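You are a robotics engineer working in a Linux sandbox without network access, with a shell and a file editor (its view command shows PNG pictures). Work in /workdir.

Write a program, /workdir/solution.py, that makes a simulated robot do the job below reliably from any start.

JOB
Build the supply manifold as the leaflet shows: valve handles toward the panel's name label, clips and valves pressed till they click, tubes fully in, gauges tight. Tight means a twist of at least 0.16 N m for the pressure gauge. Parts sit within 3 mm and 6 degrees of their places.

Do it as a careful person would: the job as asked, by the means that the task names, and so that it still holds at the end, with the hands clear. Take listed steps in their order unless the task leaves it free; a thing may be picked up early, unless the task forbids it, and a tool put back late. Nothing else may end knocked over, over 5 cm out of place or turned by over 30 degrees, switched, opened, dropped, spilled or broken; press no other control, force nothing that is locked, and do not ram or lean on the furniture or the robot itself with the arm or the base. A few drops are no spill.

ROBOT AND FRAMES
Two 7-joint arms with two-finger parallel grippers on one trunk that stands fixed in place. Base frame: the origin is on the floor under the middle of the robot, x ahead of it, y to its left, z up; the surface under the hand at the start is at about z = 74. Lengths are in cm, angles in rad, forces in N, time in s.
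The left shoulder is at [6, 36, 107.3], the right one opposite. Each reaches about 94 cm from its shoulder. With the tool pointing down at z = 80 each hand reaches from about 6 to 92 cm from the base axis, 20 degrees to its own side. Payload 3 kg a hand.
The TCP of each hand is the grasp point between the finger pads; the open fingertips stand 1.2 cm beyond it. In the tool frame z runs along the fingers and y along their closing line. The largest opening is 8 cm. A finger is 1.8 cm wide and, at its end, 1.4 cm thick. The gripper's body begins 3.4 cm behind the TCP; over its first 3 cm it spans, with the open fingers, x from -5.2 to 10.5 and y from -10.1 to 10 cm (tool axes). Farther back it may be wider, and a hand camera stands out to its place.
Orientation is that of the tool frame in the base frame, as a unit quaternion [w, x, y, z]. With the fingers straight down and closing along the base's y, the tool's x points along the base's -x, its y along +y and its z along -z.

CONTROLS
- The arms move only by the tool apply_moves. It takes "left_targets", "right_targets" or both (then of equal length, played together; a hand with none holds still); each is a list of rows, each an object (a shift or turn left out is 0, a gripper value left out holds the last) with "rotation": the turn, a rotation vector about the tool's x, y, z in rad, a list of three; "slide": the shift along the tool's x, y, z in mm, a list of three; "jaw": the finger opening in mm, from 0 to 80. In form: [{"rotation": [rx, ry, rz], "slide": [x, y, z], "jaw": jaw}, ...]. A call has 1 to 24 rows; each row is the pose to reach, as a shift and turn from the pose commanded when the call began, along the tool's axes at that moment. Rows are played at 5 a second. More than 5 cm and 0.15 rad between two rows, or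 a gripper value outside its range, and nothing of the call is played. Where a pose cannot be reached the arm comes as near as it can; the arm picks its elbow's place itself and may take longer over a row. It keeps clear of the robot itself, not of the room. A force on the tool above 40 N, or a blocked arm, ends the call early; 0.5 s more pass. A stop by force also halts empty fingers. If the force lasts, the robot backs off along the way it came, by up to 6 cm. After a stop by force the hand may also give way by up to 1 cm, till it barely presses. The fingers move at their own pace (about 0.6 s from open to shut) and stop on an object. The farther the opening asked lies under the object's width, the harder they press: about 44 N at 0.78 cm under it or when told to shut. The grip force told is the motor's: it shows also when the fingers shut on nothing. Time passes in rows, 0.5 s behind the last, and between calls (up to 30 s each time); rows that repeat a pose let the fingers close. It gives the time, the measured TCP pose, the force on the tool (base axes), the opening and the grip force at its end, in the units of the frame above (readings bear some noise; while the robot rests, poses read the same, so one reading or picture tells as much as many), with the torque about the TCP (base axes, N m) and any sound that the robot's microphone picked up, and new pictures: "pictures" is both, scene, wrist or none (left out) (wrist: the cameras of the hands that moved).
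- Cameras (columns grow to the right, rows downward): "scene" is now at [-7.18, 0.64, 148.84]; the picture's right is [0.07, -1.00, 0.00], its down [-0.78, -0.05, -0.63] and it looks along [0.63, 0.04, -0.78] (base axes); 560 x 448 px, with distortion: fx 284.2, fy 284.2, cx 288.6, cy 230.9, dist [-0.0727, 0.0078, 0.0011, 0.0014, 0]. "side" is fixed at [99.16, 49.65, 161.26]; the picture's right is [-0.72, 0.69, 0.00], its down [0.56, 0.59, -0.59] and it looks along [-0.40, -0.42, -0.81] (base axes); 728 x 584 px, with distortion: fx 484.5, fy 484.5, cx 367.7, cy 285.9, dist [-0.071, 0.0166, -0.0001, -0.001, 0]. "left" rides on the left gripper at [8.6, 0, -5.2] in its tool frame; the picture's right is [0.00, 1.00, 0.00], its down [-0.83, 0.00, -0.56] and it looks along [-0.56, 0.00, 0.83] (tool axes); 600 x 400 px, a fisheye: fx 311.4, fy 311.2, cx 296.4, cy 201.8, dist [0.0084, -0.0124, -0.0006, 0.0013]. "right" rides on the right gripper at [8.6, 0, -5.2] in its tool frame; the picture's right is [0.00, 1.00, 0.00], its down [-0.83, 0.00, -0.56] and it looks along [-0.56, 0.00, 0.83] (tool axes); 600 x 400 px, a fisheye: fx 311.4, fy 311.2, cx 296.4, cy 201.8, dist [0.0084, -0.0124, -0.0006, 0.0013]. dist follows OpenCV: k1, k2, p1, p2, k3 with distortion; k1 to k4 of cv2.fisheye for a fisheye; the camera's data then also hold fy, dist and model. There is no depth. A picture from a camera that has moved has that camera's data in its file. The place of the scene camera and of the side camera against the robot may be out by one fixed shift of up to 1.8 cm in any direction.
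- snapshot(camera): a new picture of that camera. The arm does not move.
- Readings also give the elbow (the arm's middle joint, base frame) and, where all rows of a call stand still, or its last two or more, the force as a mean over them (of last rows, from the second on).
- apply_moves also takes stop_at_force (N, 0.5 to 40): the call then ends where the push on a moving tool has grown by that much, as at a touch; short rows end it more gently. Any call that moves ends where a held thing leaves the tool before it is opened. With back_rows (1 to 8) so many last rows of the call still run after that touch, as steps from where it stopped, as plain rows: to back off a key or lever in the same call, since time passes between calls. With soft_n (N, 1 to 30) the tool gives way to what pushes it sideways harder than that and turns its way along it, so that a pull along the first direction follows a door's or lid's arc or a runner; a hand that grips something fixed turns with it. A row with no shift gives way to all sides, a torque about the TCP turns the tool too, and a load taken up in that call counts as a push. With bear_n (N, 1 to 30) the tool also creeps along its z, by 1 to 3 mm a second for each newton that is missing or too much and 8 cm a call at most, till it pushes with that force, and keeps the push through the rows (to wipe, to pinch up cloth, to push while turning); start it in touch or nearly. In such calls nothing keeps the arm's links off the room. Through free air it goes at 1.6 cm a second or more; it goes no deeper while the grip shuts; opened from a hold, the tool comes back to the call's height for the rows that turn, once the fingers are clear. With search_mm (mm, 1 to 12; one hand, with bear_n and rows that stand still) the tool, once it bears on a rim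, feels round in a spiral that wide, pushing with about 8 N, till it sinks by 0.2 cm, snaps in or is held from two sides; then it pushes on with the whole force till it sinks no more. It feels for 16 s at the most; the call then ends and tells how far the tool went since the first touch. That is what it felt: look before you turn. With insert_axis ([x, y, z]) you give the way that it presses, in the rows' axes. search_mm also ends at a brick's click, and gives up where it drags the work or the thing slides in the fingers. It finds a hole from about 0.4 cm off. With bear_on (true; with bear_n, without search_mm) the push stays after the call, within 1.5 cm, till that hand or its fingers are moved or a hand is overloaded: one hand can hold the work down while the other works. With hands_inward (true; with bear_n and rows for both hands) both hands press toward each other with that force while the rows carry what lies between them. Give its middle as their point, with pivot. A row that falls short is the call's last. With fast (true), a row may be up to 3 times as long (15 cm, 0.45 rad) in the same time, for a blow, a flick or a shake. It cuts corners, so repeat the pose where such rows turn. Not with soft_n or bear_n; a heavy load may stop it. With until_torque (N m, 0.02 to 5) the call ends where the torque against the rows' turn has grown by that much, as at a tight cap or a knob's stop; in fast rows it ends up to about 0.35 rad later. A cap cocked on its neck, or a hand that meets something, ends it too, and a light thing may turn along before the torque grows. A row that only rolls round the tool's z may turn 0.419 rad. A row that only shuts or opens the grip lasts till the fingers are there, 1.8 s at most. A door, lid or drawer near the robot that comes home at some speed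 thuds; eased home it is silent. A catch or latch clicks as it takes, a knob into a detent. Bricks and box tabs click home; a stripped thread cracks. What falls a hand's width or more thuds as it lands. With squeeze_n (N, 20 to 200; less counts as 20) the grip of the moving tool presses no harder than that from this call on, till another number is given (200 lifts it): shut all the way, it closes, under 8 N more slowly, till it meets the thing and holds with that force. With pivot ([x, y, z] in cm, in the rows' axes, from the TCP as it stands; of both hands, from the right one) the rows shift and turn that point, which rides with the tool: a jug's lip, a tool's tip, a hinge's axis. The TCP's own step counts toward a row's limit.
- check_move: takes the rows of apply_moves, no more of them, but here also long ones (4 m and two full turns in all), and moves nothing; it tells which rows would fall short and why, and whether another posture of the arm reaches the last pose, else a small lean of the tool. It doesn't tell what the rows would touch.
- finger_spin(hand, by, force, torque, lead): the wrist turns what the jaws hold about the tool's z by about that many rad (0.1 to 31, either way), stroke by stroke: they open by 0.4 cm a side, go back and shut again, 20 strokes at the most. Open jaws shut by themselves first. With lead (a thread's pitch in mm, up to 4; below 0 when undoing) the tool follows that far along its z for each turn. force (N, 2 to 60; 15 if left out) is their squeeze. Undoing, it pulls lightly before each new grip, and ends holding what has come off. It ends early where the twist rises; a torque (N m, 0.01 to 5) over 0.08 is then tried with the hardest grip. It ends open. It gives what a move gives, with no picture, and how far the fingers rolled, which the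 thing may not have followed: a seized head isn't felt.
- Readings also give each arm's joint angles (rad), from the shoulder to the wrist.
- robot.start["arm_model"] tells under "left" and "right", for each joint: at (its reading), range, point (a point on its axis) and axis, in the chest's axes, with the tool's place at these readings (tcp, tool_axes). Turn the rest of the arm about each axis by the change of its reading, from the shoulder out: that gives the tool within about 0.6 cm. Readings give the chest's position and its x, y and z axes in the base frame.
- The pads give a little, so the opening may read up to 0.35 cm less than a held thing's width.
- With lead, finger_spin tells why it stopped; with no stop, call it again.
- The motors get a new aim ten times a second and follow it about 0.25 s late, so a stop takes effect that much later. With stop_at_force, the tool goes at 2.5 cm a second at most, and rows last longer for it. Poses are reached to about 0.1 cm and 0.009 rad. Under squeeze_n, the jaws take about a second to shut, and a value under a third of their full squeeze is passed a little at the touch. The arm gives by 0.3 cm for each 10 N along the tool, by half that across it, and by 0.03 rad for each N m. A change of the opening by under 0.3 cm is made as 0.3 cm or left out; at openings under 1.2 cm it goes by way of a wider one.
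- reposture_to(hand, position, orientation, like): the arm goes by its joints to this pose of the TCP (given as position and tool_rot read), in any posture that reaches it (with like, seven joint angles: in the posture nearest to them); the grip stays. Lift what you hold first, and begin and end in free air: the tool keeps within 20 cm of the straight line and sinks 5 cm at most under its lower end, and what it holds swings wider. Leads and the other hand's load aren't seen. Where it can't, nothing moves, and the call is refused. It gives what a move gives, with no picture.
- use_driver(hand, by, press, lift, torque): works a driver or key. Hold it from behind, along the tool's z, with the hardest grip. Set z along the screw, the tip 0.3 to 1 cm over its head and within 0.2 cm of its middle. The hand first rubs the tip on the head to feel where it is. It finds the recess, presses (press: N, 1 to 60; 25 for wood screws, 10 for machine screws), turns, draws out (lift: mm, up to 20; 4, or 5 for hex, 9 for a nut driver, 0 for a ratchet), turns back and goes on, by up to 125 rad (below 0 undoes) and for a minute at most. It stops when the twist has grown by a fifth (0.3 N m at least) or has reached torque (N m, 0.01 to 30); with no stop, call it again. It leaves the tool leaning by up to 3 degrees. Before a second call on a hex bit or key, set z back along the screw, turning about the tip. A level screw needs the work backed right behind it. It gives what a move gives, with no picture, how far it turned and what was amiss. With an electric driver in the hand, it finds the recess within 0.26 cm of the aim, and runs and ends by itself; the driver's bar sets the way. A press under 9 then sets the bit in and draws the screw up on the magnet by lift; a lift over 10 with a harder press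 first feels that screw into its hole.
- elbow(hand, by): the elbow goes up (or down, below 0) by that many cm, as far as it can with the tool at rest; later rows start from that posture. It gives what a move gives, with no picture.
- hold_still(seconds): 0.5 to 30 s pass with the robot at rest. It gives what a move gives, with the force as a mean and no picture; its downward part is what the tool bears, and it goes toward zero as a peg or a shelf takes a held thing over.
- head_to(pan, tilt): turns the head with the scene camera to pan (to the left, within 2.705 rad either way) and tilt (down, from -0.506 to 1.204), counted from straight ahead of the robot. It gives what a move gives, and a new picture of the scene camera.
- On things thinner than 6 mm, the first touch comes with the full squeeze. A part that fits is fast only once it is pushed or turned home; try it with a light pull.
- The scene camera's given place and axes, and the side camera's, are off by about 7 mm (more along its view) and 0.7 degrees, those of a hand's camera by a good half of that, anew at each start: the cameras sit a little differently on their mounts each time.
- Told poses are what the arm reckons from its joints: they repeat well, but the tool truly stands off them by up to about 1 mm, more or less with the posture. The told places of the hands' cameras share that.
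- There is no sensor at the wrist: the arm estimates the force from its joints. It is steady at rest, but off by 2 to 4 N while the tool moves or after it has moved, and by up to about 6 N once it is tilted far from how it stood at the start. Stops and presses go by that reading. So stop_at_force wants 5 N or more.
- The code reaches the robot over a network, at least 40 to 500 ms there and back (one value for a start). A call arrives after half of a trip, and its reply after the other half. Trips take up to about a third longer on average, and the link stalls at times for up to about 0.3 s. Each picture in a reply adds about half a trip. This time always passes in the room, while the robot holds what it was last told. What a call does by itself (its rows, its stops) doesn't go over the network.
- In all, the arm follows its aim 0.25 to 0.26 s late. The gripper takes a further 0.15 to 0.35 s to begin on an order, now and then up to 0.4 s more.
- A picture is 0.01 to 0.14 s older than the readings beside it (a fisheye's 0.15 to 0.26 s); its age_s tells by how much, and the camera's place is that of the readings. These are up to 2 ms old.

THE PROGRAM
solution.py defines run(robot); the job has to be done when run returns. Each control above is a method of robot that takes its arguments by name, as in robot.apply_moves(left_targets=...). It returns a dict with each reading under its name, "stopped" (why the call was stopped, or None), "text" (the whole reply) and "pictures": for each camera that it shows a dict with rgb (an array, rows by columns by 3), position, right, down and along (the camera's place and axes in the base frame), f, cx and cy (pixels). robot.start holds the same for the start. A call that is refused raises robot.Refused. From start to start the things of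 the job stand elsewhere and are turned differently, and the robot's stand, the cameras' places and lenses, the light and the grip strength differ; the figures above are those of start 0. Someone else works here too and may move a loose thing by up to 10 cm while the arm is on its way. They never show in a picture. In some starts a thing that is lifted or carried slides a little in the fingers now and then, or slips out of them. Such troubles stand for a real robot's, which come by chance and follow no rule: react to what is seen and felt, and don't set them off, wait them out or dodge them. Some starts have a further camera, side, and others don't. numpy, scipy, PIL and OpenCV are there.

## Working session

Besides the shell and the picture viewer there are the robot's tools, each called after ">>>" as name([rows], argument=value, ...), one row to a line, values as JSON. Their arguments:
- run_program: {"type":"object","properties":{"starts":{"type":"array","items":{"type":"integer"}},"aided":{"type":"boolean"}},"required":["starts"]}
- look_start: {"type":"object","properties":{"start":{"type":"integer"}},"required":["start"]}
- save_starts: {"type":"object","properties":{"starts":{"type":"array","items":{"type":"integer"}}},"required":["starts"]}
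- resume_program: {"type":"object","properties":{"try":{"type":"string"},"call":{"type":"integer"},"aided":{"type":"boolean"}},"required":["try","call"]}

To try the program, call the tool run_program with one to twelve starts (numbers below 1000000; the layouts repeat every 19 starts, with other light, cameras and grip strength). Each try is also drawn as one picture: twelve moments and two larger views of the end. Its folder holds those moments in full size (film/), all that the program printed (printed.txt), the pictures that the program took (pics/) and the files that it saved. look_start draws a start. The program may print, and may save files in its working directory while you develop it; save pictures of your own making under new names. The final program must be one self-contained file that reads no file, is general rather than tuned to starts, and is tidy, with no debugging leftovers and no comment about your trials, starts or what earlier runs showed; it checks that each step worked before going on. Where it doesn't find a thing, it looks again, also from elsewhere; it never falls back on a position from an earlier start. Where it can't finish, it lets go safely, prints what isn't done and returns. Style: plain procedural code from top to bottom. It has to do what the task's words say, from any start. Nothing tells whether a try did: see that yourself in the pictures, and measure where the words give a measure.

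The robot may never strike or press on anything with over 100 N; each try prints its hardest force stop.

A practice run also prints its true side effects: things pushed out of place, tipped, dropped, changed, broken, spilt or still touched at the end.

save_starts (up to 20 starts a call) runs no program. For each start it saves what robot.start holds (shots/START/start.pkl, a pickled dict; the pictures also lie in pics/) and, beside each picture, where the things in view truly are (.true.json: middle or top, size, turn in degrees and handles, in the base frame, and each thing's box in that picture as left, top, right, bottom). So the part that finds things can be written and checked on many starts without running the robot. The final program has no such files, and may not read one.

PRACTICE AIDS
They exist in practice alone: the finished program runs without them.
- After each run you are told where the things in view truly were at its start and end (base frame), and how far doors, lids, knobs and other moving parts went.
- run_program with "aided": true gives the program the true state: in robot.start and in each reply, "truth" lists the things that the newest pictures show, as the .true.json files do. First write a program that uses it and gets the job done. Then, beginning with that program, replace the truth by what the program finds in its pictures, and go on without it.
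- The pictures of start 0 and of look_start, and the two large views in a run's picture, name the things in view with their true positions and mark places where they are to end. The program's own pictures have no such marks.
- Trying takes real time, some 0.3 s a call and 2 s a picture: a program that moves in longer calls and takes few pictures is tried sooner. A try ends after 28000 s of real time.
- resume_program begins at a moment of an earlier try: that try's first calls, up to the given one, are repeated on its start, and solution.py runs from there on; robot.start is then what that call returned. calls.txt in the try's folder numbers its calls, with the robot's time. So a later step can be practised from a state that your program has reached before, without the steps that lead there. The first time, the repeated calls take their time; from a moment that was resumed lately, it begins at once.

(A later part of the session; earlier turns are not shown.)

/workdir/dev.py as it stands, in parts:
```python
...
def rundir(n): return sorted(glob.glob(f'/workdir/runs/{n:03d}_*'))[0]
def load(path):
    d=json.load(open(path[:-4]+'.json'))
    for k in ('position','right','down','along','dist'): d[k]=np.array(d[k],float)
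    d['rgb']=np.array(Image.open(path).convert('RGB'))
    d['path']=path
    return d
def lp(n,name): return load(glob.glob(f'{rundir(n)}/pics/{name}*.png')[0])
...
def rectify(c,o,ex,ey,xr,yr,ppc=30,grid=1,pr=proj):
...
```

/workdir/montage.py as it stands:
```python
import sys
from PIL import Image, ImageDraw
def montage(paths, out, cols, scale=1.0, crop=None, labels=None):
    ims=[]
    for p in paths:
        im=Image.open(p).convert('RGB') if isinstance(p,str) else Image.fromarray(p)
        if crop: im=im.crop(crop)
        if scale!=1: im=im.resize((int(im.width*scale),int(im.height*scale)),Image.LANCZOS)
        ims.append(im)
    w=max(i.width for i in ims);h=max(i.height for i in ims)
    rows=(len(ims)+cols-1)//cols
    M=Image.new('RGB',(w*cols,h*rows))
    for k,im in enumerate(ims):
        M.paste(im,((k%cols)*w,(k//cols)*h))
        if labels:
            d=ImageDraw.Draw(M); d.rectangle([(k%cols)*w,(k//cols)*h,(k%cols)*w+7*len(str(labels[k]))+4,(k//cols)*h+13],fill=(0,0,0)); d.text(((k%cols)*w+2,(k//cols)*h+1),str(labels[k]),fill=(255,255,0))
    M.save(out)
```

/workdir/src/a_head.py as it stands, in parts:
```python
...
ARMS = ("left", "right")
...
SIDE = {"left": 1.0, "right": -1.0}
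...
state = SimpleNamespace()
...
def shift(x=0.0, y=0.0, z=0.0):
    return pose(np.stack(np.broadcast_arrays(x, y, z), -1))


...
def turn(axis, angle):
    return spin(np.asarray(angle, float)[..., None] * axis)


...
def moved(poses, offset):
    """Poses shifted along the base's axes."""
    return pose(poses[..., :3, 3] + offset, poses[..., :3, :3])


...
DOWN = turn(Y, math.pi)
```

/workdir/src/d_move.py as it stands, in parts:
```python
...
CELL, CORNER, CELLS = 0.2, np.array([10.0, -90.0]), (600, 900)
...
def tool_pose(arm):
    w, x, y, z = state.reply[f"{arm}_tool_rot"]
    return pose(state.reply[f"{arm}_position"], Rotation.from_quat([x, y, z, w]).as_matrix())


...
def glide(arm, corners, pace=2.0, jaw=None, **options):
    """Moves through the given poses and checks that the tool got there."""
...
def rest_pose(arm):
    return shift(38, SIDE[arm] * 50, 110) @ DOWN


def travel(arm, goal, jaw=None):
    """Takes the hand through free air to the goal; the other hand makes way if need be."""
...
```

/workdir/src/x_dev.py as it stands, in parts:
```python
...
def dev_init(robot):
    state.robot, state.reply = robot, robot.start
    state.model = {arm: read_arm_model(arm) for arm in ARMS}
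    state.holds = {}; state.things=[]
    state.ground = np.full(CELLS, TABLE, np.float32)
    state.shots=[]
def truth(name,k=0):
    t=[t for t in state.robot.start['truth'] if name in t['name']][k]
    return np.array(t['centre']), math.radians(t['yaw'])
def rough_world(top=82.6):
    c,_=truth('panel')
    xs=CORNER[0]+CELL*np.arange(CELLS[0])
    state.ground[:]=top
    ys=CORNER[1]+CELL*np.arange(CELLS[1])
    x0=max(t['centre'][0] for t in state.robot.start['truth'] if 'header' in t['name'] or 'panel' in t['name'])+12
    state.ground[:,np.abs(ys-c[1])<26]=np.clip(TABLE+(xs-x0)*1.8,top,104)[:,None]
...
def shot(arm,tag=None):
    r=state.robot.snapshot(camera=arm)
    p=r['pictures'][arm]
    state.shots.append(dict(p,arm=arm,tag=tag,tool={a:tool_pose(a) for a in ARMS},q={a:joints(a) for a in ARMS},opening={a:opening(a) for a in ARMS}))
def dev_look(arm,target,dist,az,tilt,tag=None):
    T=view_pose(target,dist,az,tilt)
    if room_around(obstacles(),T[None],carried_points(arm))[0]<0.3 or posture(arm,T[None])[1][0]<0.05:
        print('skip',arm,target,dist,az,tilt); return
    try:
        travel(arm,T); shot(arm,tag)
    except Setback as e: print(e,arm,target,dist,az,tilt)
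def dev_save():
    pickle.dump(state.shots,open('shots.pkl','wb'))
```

```bash
cd /workdir; cat > t2.py <<'EOF'
from dev import *
S=pickle.load(open(rundir(9)+'/shots.pkl','rb'))
print([(i,s['tag'],s['arm'][0]) for i,s in enumerate(S)])
ims=[]
for tag,zc in (('clip',0.9),('gauge',1.7),('valve',2.5)):
    ss=[s for s in S if s['tag']==tag]
    for k in (0,1,4,5):
        s=ss[k];T=s['tool']['left']
        o=T[:3,3]+T[:3,2]*zc
        if k>=4: o=T[:3,3]+T[:3,2]*{'clip':1.5,'gauge':3.8,'valve':5.4}[tag]
        ims.append(rectify(s,o,[-1,0,0],[0,0,1],(-3.6,3.6),(-3.6,3.6),66,0.5))
montage(ims,'v/a.png',4)
EOF
python3 t2.py
```

```text
[(0, 'panel', 'r'), (1, 'panel', 'r'), (2, 'panel', 'r'), (3, 'panel', 'r'), (4, 'saddle', 'r'), (5, 'saddle', 'r'), (6, 'saddle', 'r'), (7, 'saddle', 'r'), (8, 'saddle', 'r'), (9, 'saddle', 'r'), (10, 'header', 'r'), (11, 'header', 'r'), (12, 'header', 'r'), (13, 'header', 'r'), (14, 'header', 'r'), (15, 'header', 'r'), (16, 'header', 'r'), (17, 'clip', 'r'), (18, 'clip', 'r'), (19, 'clip', 'r'), (20, 'clip', 'l'), (21, 'clip', 'r'), (22, 'clip', 'r'), (23, 'gauge', 'r'), (24, 'gauge', 'r'), (25, 'gauge', 'r'), (26, 'gauge', 'l'), (27, 'gauge', 'r'), (28, 'gauge', 'r'), (29, 'tube', 'r'), (30, 'tube', 'r'), (31, 'tube', 'r'), (32, 'tube', 'l'), (33, 'tube', 'r'), (34, 'tube', 'r'), (35, 'valve', 'r'), (36, 'valve', 'r'), (37, 'valve', 'r'), (38, 'valve', 'l'), (39, 'valve', 'r'), (40, 'valve', 'r')]
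```

View /workdir/v/a.png

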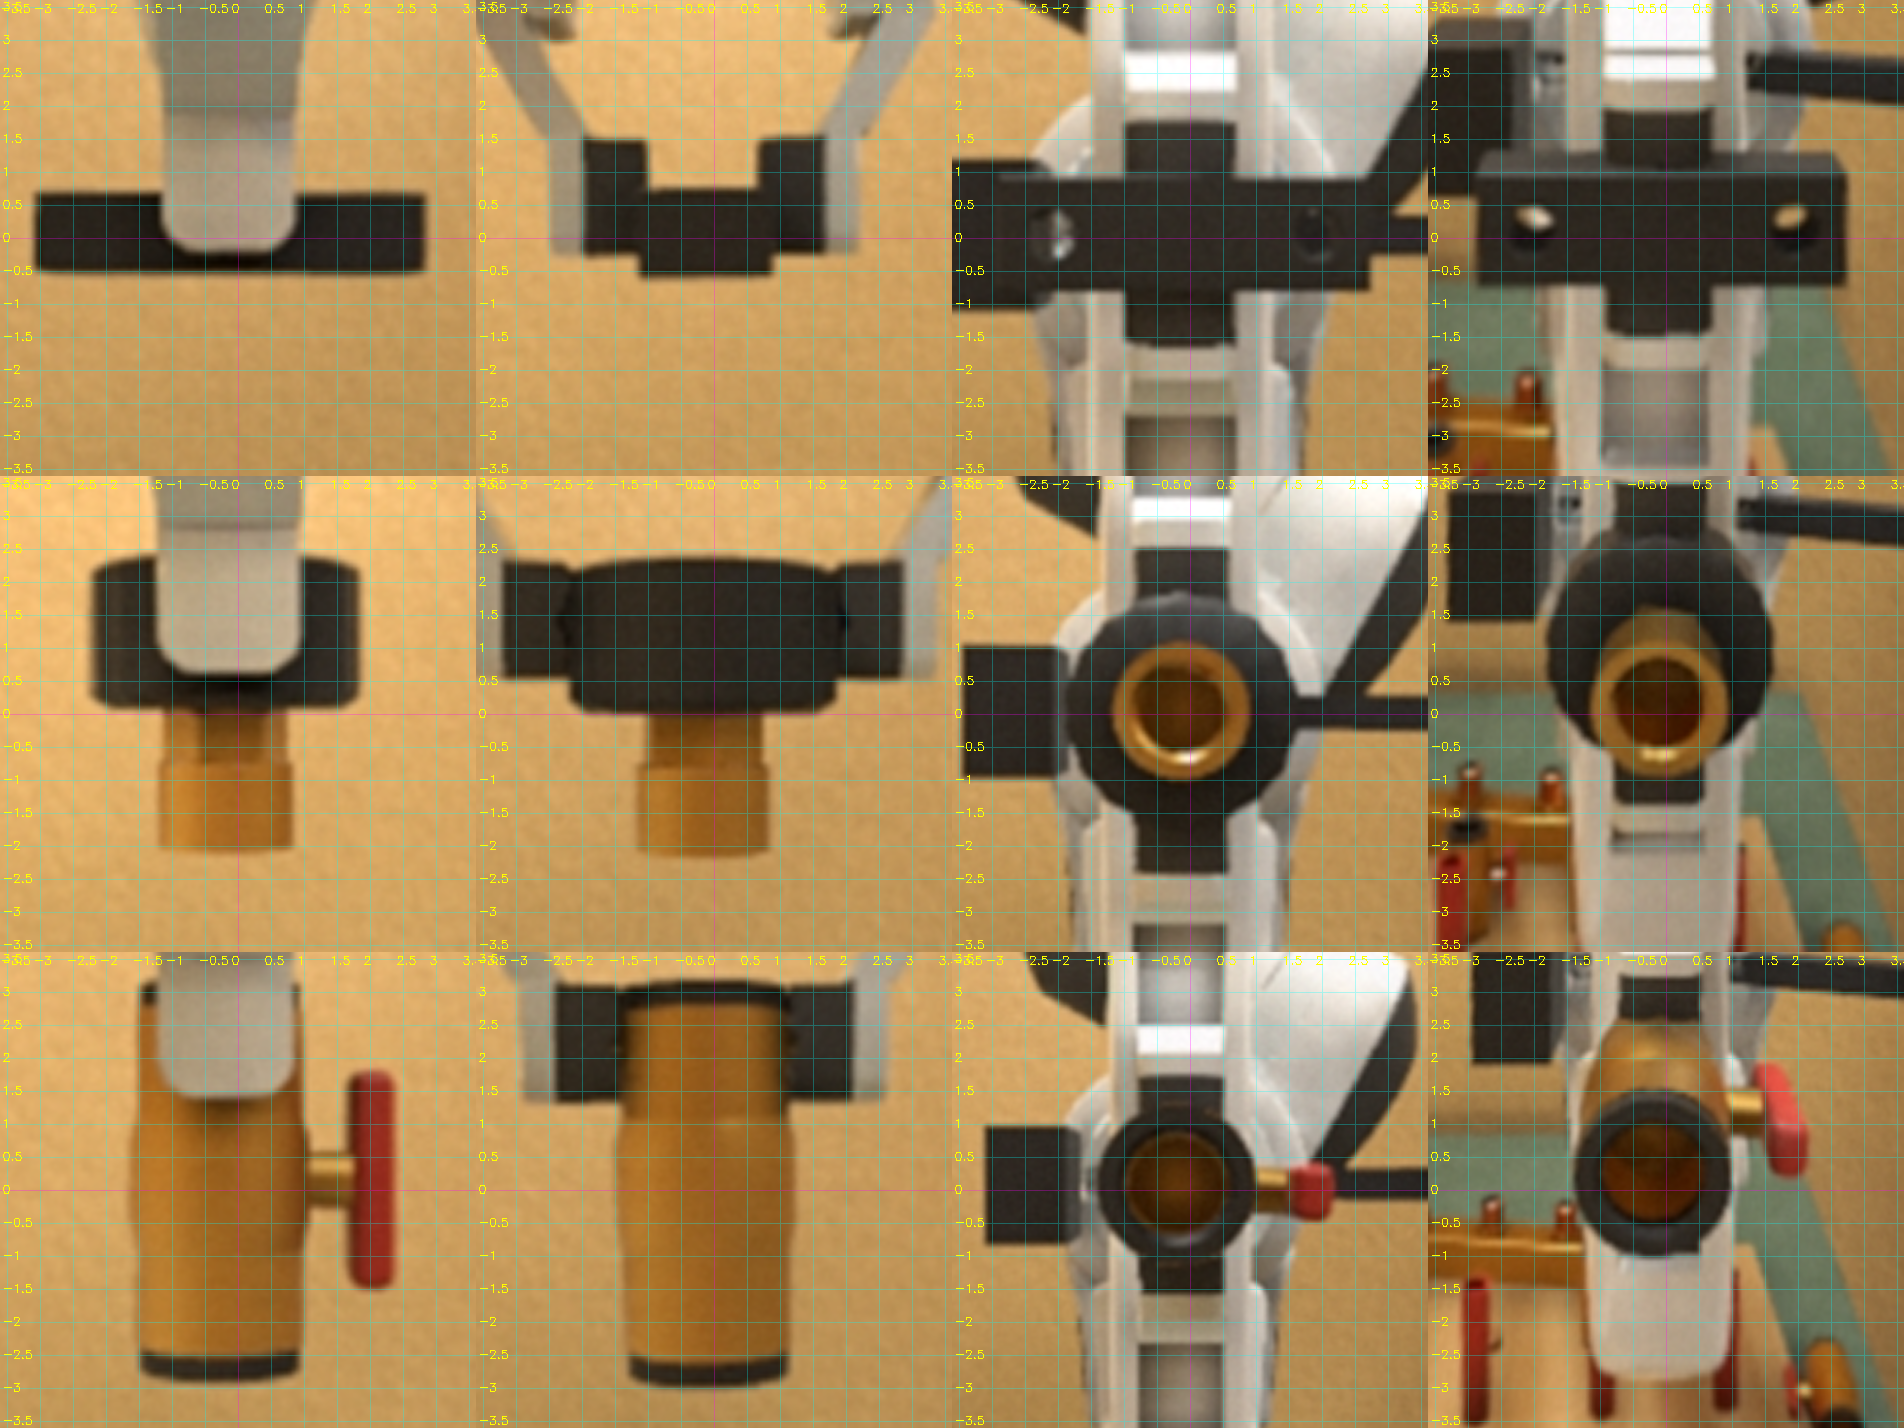

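```bash
cd /workdir; cat > t2.py <<'EOF'
from dev import *
S=pickle.load(open(rundir(9)+'/shots.pkl','rb'))
ims=[]
ss=[s for s in S if s['tag']=='valve']
for k in (0,1,2):
    s=ss[k];T=s['tool']['left']
    ims.append(rectify(s,T[:3,3]+T[:3,2]*2.35,[-1,0,0],[0,0,1],(-3.2,3.2),(-3.4,3.4),95,0))
def crop(im,c,r,ang=0):
    M=cv2.getRotationMatrix2D(c,ang,608/(2*r));M[:,2]+=np.array([304,323])-c
    return cv2.warpAffine(im,M,(608,646),flags=cv2.INTER_CUBIC)
ims.append(crop(lp(4,'033')['rgb'],(600-812/1.6+600,400-350/1.6),110,0)[::-1,::-1].copy() if 0 else crop(lp(4,'033')['rgb'],(600-340/1.6,400-350/1.6),110,0))
ims.append(crop(lp(4,'032')['rgb'],(600-275/1.6,400-430/1.6),75,0))
ims.append(crop(lp(4,'066')['rgb'],(600-510/1.6,400-400/1.6),70,0))
montage(ims,'v/a.png',3)
EOF
python3 t2.py
```

```text
(no output)
```

View /workdir/v/a.png

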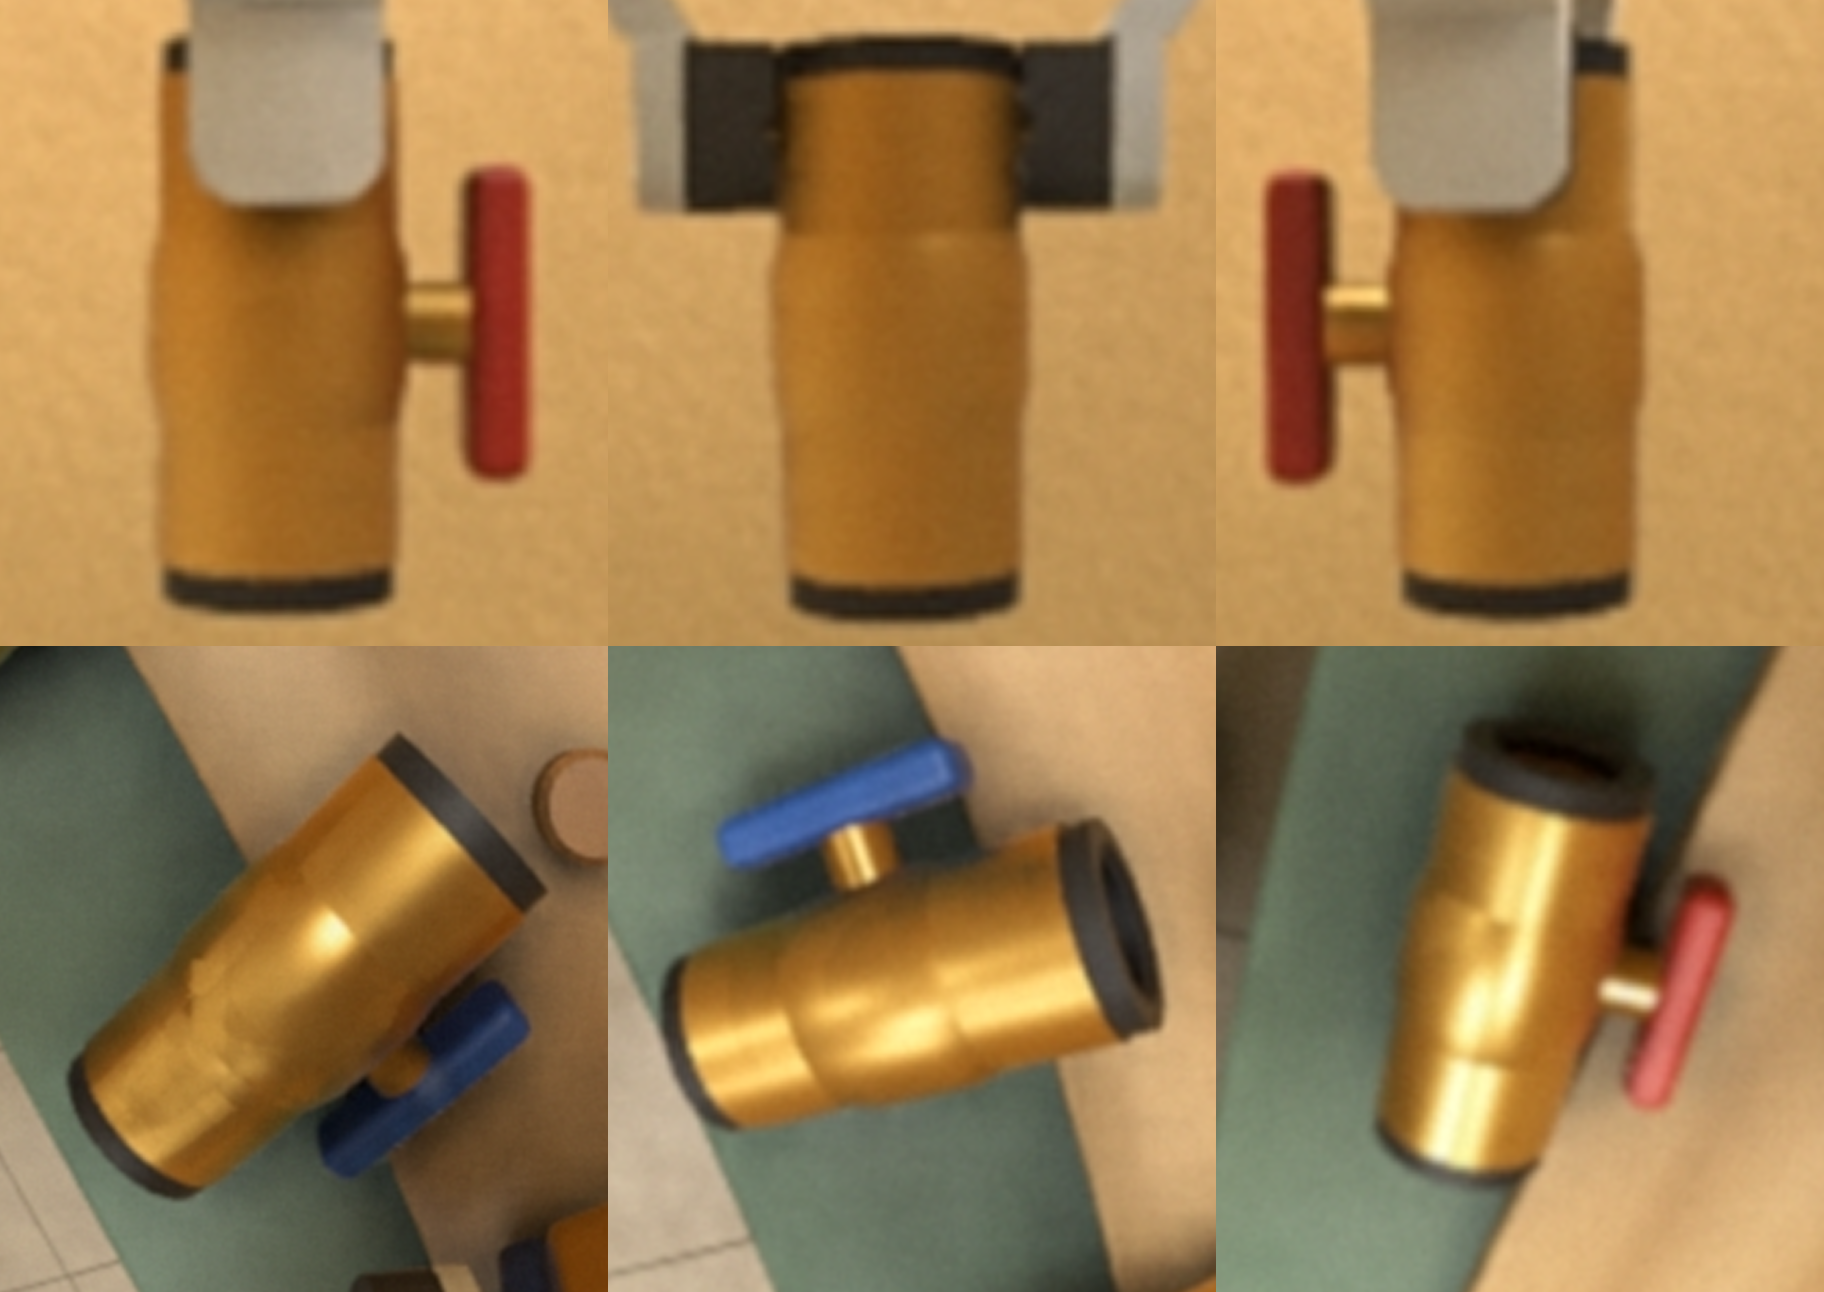

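```bash
cd /workdir; cat > t2.py <<'EOF'
from dev import *
S=pickle.load(open(rundir(9)+'/shots.pkl','rb'))
ims=[]
for i in (5,9,8,15,16):
    s=S[i]; print(i,s['position'],s['along'])
ims.append(rectify(S[5],[58.1-3.8,3-12.1,74],[0,-1,0],[0,0,1],(-5,5),(-0.5,7.5),62,0.5))
ims.append(rectify(S[8],[58.1-3.8,3-12.1,74],[1,0,0],[0,0,1],(-5,5),(-0.5,7.5),62,0.5))
ims.append(rectify(S[6],[58.1-3.8,3-12.1,76.5],[1,0,0],[0,1,0],(-5,5),(-4,4),62,0.5))
ims.append(rectify(S[15],[57-8.25,-36.8,74.9],[1,0,0],[0,0,1],(-7,3),(-1.5,6.5),62,0.5))
ims.append(rectify(S[16],[57+8.25,-36.8,74.9],[1,0,0],[0,0,1],(-3,7),(-1.5,6.5),62,0.5))
ims.append(rectify(S[10],[57+5,-36.8,77.9],[1,0,0],[0,1,0],(-5,5),(-4,4),62,0.5))
montage(ims,'v/a.png',3)
EOF
python3 t2.py
```

```text
5 [41.18 -8.93 87.52] [ 8.914e-01  3.000e-04 -4.531e-01]
9 [ 45.84 -19.3   89.23] [ 0.6463  0.5412 -0.5381]
8 [ 58.15 -25.99  87.56] [-0.0014  0.8932 -0.4497]
15 [ 49.01 -52.83  88.12] [-0.0016  0.8927 -0.4507]
16 [ 65.04 -52.82  88.06] [-0.0016  0.8917 -0.4526]
```

View /workdir/v/a.png

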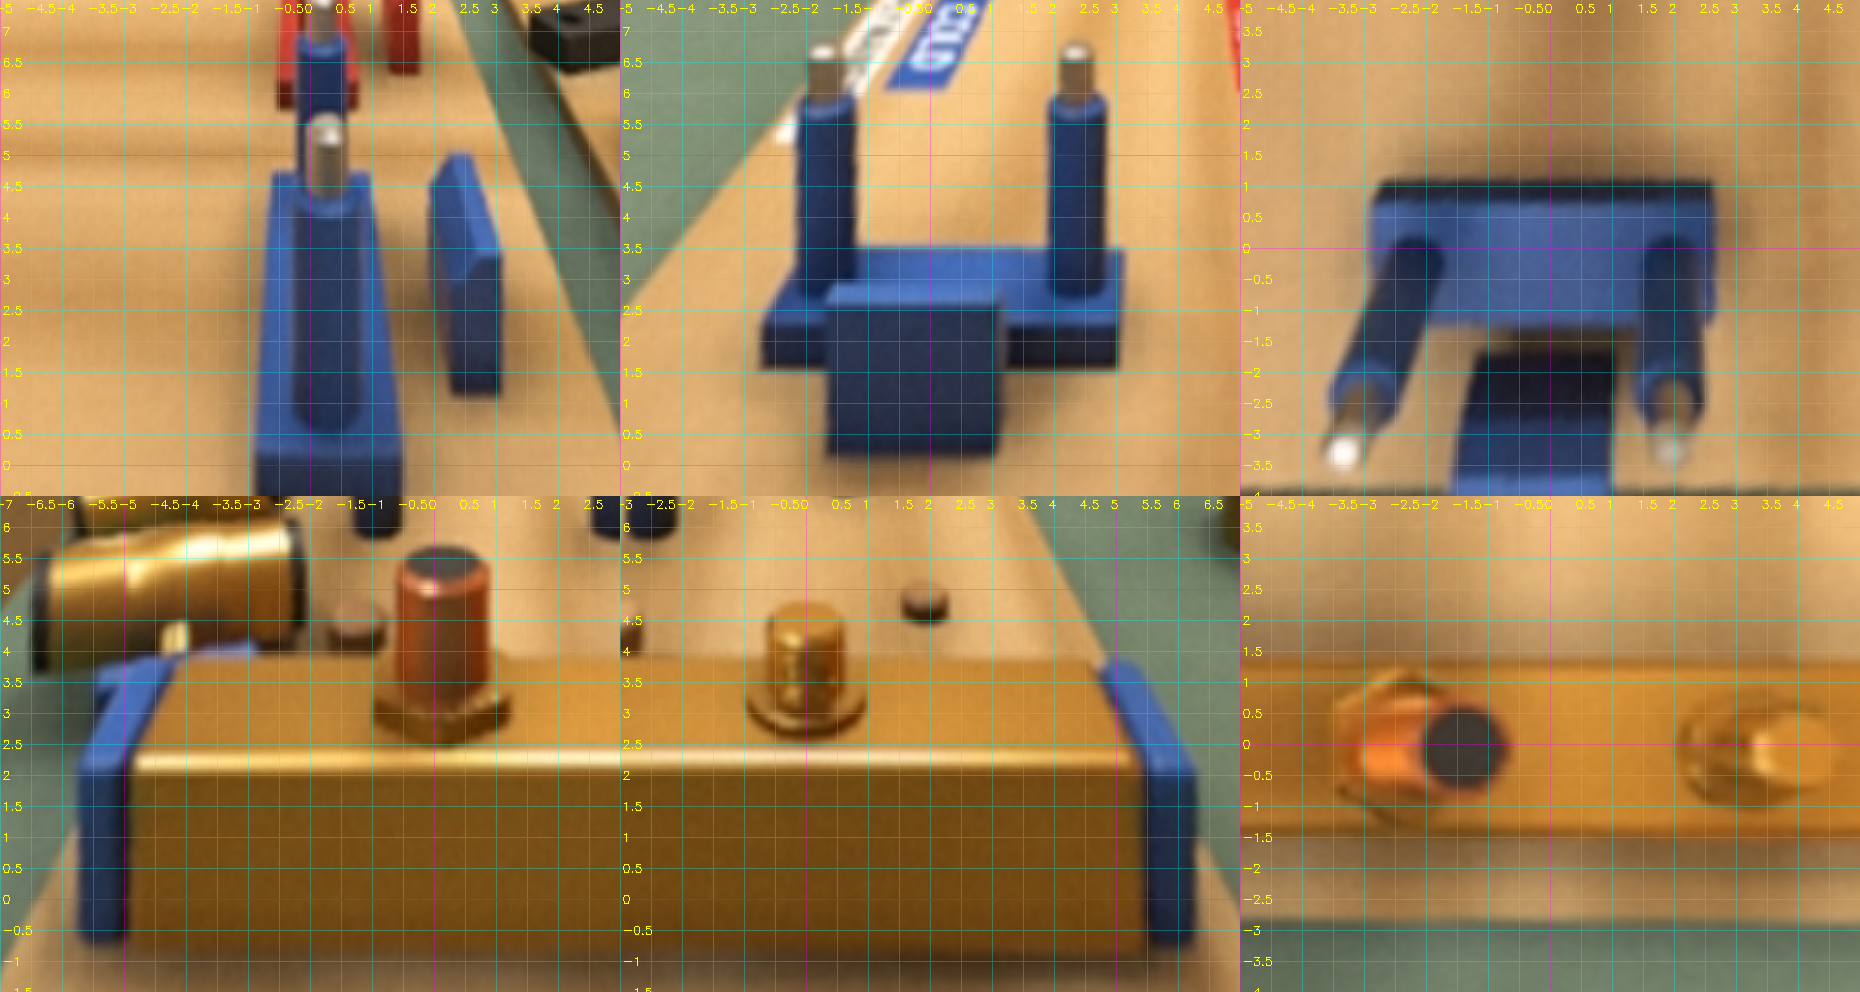

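```bash
cd /workdir; df -h . | tail -1
sed -i "s/state.shots.append(dict(p,arm=arm,/p={k:v for k,v in p.items() if k!='rgb'}; state.shots.append(dict(p,arm=arm,/" src/x_dev.py
cat > e2.py <<'EOF'
def run(robot):
    dev_init(robot)
    state.ground[:]=83; state.ground[int((64-10)/CELL):]=103
    for arm in ARMS:
        T=tool_pose(arm); glide(arm,moved(T,Z*max(0,108-T[2,3])),4.0)
    for arm in ARMS: travel(arm,rest_pose(arm))
    for arm in ARMS:
        s=SIDE[arm]
        for x,y,lean in ((42,34,0.25),(62,36,0.2),(60,8,0.2),(44,6,0.1)):
            travel(arm,shift(x,s*y,109)@turn(Y,lean)@DOWN); shot(arm,'high')
        travel(arm,rest_pose(arm))
    rough_world()
    c,_=truth('panel')
    for arm in ARMS:
        s=SIDE[arm]
        for az in (1.2,0,-1.5,-2.9):
            dev_look(arm,(c[0]-2,c[1]+2*s,76),30,az*s,0.5,'panel')
        col='red' if arm=='left' else 'blue'
        b=truth(col+' tube',1)[0]+np.array([3.5,s*2,0])
        for az in (-3.0,-2.0,-1.0,0,1.0,2.1-2*math.pi):
            dev_look(arm,(b[0],b[1],76),32,az*s,0.55,'ring')
        for dx,dy in ((-13,0),(0,-8),(14,0)):
            dev_look(arm,(b[0]+dx,b[1]+s*dy,76),29,0,0.2,'top')
        travel(arm,rest_pose(arm))
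    dev_save()
EOF
cat src/a_head.py src/b_kin.py src/c_shapes.py src/d_move.py src/x_dev.py e2.py > solution.py
```

```text
/dev/vda        252G  1.6G   80G   2% /
```

>>> run_program(starts=[0,7,12,17], aided=true)

```text
start 0: the program ran to its end; ended at 117 s after 72 calls; force stops 0; side effects: none; picture: runs/010_start0/film.png
truly, at the start (base frame, cm): manifold panel middle [55.8, -1.1, 77.4], turned 20.0 degrees; red ended header middle [67.4, 47.7, 75.5], turned -3.0 degrees; red tube middle [46.5, 27.0, 78.6], turned -90.0 degrees; red tube middle [53.5, 27.0, 78.6], turned -90.0 degrees; red tube middle [60.5, 27.0, 78.6], turned -90.0 degrees; blue ended header middle [57.0, -41.8, 77.5], turned 0.0 degrees; blue tube middle [46.5, -29.0, 78.6], turned -90.0 degrees; blue tube middle [53.5, -29.0, 78.6], turned -90.0 degrees; blue tube middle [60.5, -29.0, 78.6], turned -90.0 degrees; red handled valve middle [46.9, 42.5, 76.1], turned -149.0 degrees; red handled valve middle [73.1, 35.5, 75.4], turned 150.0 degrees; red handled valve middle [65.5, 31.5, 76.2], turned 22.0 degrees; pressure gauge middle [48.7, 21.0, 77.0], turned -16.0 degrees; bracket clip middle [73.4, 23.9, 75.1], turned 155.0 degrees; bracket clip middle [64.7, 23.7, 75.5], turned -170.0 degrees; blue handled valve middle [40.3, -20.0, 75.2], turned 150.0 degrees
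truly, at the end (base frame, cm): manifold panel middle [55.8, -1.1, 77.4], turned 20.0 degrees; red ended header middle [67.4, 47.7, 75.5], turned -3.0 degrees; red tube middle [46.5, 27.0, 78.6], turned -90.0 degrees; red tube middle [53.5, 27.0, 78.6], turned -90.0 degrees; red tube middle [60.5, 27.0, 78.6], turned -90.0 degrees; blue ended header middle [57.0, -41.8, 77.5], turned 0.0 degrees; blue tube middle [46.5, -29.0, 78.6], turned -90.0 degrees; blue tube middle [53.5, -29.0, 78.6], turned -90.0 degrees; blue tube middle [60.5, -29.0, 78.6], turned -90.0 degrees; red handled valve middle [46.9, 42.5, 76.1], turned -149.0 degrees; red handled valve middle [73.1, 35.5, 75.4], turned 150.0 degrees; red handled valve middle [65.5, 31.5, 76.2], turned 22.0 degrees; pressure gauge middle [48.7, 21.0, 77.0], turned -16.0 degrees; bracket clip middle [73.4, 23.9, 75.1], turned 155.0 degrees; bracket clip middle [64.7, 23.7, 75.5], turned -170.0 degrees; blue handled valve middle [40.3, -20.0, 75.2], turned 150.0 degrees
skip left (np.float64(57.0), np.float64(29.0), 76) 32 -4.183185307179587 0.55
skip right (np.float64(57.0), np.float64(-31.0), 76) 32 4.183185307179587 0.55

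start 7: the program crashed; ended at 66 s after 41 calls; force stops 1, the hardest at 40 N; side effects: none; picture: runs/010_start7/film.png
truly, at the start (base frame, cm): manifold panel middle [72.0, -12.6, 77.4], turned -88.0 degrees; red ended header middle [67.8, 33.6, 77.5], turned -171.0 degrees; red tube middle [55.7, 17.4, 78.6], turned -82.0 degrees; red tube middle [62.7, 18.4, 78.6], turned -82.0 degrees; red tube middle [69.6, 19.4, 78.6], turned -82.0 degrees; blue ended header middle [62.0, -52.4, 77.5], turned -171.0 degrees; blue tube middle [56.7, -41.0, 78.6], turned -86.0 degrees; blue tube middle [63.7, -40.5, 78.6], turned -86.0 degrees; blue tube middle [70.6, -40.0, 78.6], turned -86.0 degrees; red handled valve middle [51.2, 9.4, 75.4], turned 2.0 degrees; red handled valve middle [58.0, 11.8, 76.1], turned 148.0 degrees; red handled valve middle [49.9, 20.9, 75.4], turned 8.0 degrees; pressure gauge middle [89.7, 15.2, 76.1], turned -8.0 degrees; bracket clip middle [64.5, 12.7, 75.5], turned -18.0 degrees; bracket clip middle [76.2, 19.0, 75.5], turned 87.0 degrees; blue handled valve middle [53.4, -35.9, 76.1], turned -150.0 degrees
truly, at the end (base frame, cm): manifold panel middle [72.0, -12.6, 77.4], turned -88.0 degrees; red ended header middle [67.8, 33.6, 77.5], turned -171.0 degrees; red tube middle [55.7, 17.4, 78.6], turned -82.0 degrees; red tube middle [62.7, 18.4, 78.6], turned -82.0 degrees; red tube middle [69.6, 19.4, 78.6], turned -82.0 degrees; blue ended header middle [62.0, -52.4, 77.5], turned -171.0 degrees; blue tube middle [56.7, -41.0, 78.6], turned -86.0 degrees; blue tube middle [63.7, -40.5, 78.6], turned -86.0 degrees; blue tube middle [70.6, -40.0, 78.6], turned -86.0 degrees; red handled valve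 middle [51.2, 9.4, 75.4], turned 2.0 degrees; red handled valve middle [58.0, 11.8, 76.1], turned 148.0 degrees; red handled valve middle [49.9, 20.9, 75.4], turned 8.0 degrees; pressure gauge middle [89.7, 15.2, 76.1], turned -8.0 degrees; bracket clip middle [64.5, 12.7, 75.5], turned -18.0 degrees; bracket clip middle [76.2, 19.0, 75.5], turned 87.0 degrees; blue handled valve middle [53.4, -35.9, 76.1], turned -150.0 degrees
skip left (np.float64(70.0), np.float64(-10.6), 76) 30 1.2 0.5
skip left (np.float64(70.0), np.float64(-10.6), 76) 30 -2.9 0.5
skip left (np.float64(66.2), np.float64(20.4), 76) 32 -4.183185307179587 0.55
skip left (np.float64(80.2), np.float64(20.4), 76) 29 0 0.2
Traceback (most recent call last):
  File "solution.py", line 567, in run
    travel(arm,rest_pose(arm))
    ~~~~~~^^^^^^^^^^^^^^^^^^^^
  File "solution.py", line 504, in travel
    glide(arm, path, 3.0 if arm in state.holds else 4.0, jaw)
    ~~~~~^^^^^^^^^^^^^^^^^^^^^^^^^^^^^^^^^^^^^^^^^^^^^^^^^^^^
  File "solution.py", line 420, in glide
    raise Setback(f"the {arm} hand did not get to its aim ({reply['stopped'] or 'it fell short'})")
<run_path>.Setback: the left hand did not get to its aim (stopped in row 14 (left hand): the force on the tool passed its limit at 40 N (the readings are from after the stop); the commanded pose is now the measured one)

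start 12: the program ran to its end; ended at 106 s after 70 calls; force stops 0; side effects: none; picture: runs/010_start12/film.png
truly, at the start (base frame, cm): manifold panel middle [62.1, -0.6, 77.4], turned 179.0 degrees; red ended header middle [61.0, 48.1, 77.5], turned 1.0 degrees; red tube middle [50.8, 35.1, 78.6], turned -89.0 degrees; red tube middle [57.8, 35.2, 78.6], turned -87.0 degrees; red tube middle [64.8, 35.4, 78.6], turned -89.0 degrees; blue ended header middle [62.0, -36.8, 77.5], turned 0.0 degrees; blue tube middle [51.5, -24.0, 78.6], turned -90.0 degrees; blue tube middle [58.5, -24.0, 78.6], turned -90.0 degrees; blue tube middle [65.5, -24.0, 78.6], turned -90.0 degrees; red handled valve middle [48.8, 30.8, 76.1], turned 168.0 degrees; red handled valve middle [70.7, 40.2, 76.2], turned -77.0 degrees; red handled valve middle [57.9, 38.3, 76.1], turned -112.0 degrees; pressure gauge middle [84.0, 34.1, 76.1], turned -140.0 degrees; bracket clip middle [55.4, 22.5, 74.6], turned 103.0 degrees; bracket clip middle [65.4, 30.2, 75.5], turned -89.0 degrees; blue handled valve middle [46.1, -29.3, 75.8], turned 168.0 degrees
truly, at the end (base frame, cm): manifold panel middle [62.1, -0.6, 77.4], turned 179.0 degrees; red ended header middle [61.0, 48.1, 77.5], turned 1.0 degrees; red tube middle [50.8, 35.1, 78.6], turned -89.0 degrees; red tube middle [57.8, 35.2, 78.6], turned -87.0 degrees; red tube middle [64.8, 35.4, 78.6], turned -89.0 degrees; blue ended header middle [62.0, -36.8, 77.5], turned 0.0 degrees; blue tube middle [51.5, -24.0, 78.6], turned -90.0 degrees; blue tube middle [58.5, -24.0, 78.6], turned -90.0 degrees; blue tube middle [65.5, -24.0, 78.6], turned -90.0 degrees; red handled valve middle [48.8, 30.8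, 76.1], turned 168.0 degrees; red handled valve middle [70.7, 40.2, 76.2], turned -77.0 degrees; red handled valve middle [57.9, 38.3, 76.1], turned -112.0 degrees; pressure gauge middle [84.0, 34.1, 76.1], turned -140.0 degrees; bracket clip middle [55.4, 22.5, 74.6], turned 103.0 degrees; bracket clip middle [65.4, 30.2, 75.5], turned -89.0 degrees; blue handled valve middle [46.1, -29.3, 75.8], turned 168.0 degrees
skip left (np.float64(61.3), np.float64(37.2), 76) 32 -4.183185307179587 0.55
skip right (np.float64(62.0), np.float64(-26.0), 76) 32 4.183185307179587 0.55
skip right (np.float64(76.0), np.float64(-26.0), 76) 29 0 0.2

start 17: the program ran to its end; ended at 118 s after 72 calls; force stops 0; side effects: none; picture: runs/010_start17/film.png
truly, at the start (base frame, cm): manifold panel middle [49.0, 2.7, 77.4], turned -89.0 degrees; red ended header middle [47.7, 46.3, 77.5], turned 175.0 degrees; red tube middle [37.8, 37.0, 78.6], turned -95.0 degrees; red tube middle [44.8, 36.4, 78.6], turned -95.0 degrees; red tube middle [51.7, 35.8, 78.6], turned -95.0 degrees; blue ended header middle [46.3, -39.7, 77.5], turned -3.0 degrees; blue tube middle [36.6, -26.3, 78.6], turned -93.0 degrees; blue tube middle [43.5, -26.7, 78.6], turned -93.0 degrees; blue tube middle [50.5, -27.1, 78.6], turned -93.0 degrees; red handled valve middle [48.3, 53.4, 75.4], turned -83.0 degrees; red handled valve middle [47.6, 41.5, 76.3], turned 179.0 degrees; red handled valve middle [33.8, 37.1, 76.1], turned 64.0 degrees; pressure gauge middle [59.2, 36.4, 77.0], turned -78.0 degrees; bracket clip middle [43.2, 28.6, 75.5], turned 102.0 degrees; bracket clip middle [56.6, 29.9, 75.5], turned -59.0 degrees; blue handled valve middle [31.0, -24.5, 75.4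], turned -9.0 degrees
truly, at the end (base frame, cm): manifold panel middle [49.0, 2.7, 77.4], turned -89.0 degrees; red ended header middle [47.7, 46.3, 77.5], turned 175.0 degrees; red tube middle [37.8, 37.0, 78.6], turned -95.0 degrees; red tube middle [44.8, 36.4, 78.6], turned -95.0 degrees; red tube middle [51.7, 35.8, 78.6], turned -95.0 degrees; blue ended header middle [46.3, -39.7, 77.5], turned -3.0 degrees; blue tube middle [36.6, -26.3, 78.6], turned -93.0 degrees; blue tube middle [43.5, -26.7, 78.6], turned -93.0 degrees; blue tube middle [50.5, -27.1, 78.6], turned -93.0 degrees; red handled valve middle [48.3, 53.4, 75.4], turned -83.0 degrees; red handled valve middle [47.6, 41.5, 76.3], turned 179.0 degrees; red handled valve middle [33.8, 37.1, 76.1], turned 64.0 degrees; pressure gauge middle [59.2, 36.4, 77.0], turned -78.0 degrees; bracket clip middle [43.2, 28.6, 75.5], turned 102.0 degrees; bracket clip middle [56.6, 29.9, 75.5], turned -59.0 degrees; blue handled valve middle [31.0, -24.5, 75.4], turned -9.0 degrees
skip left (np.float64(48.3), np.float64(38.4), 76) 32 -4.183185307179587 0.55
skip right (np.float64(47.0), np.float64(-28.7), 76) 32 4.183185307179587 0.55
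```

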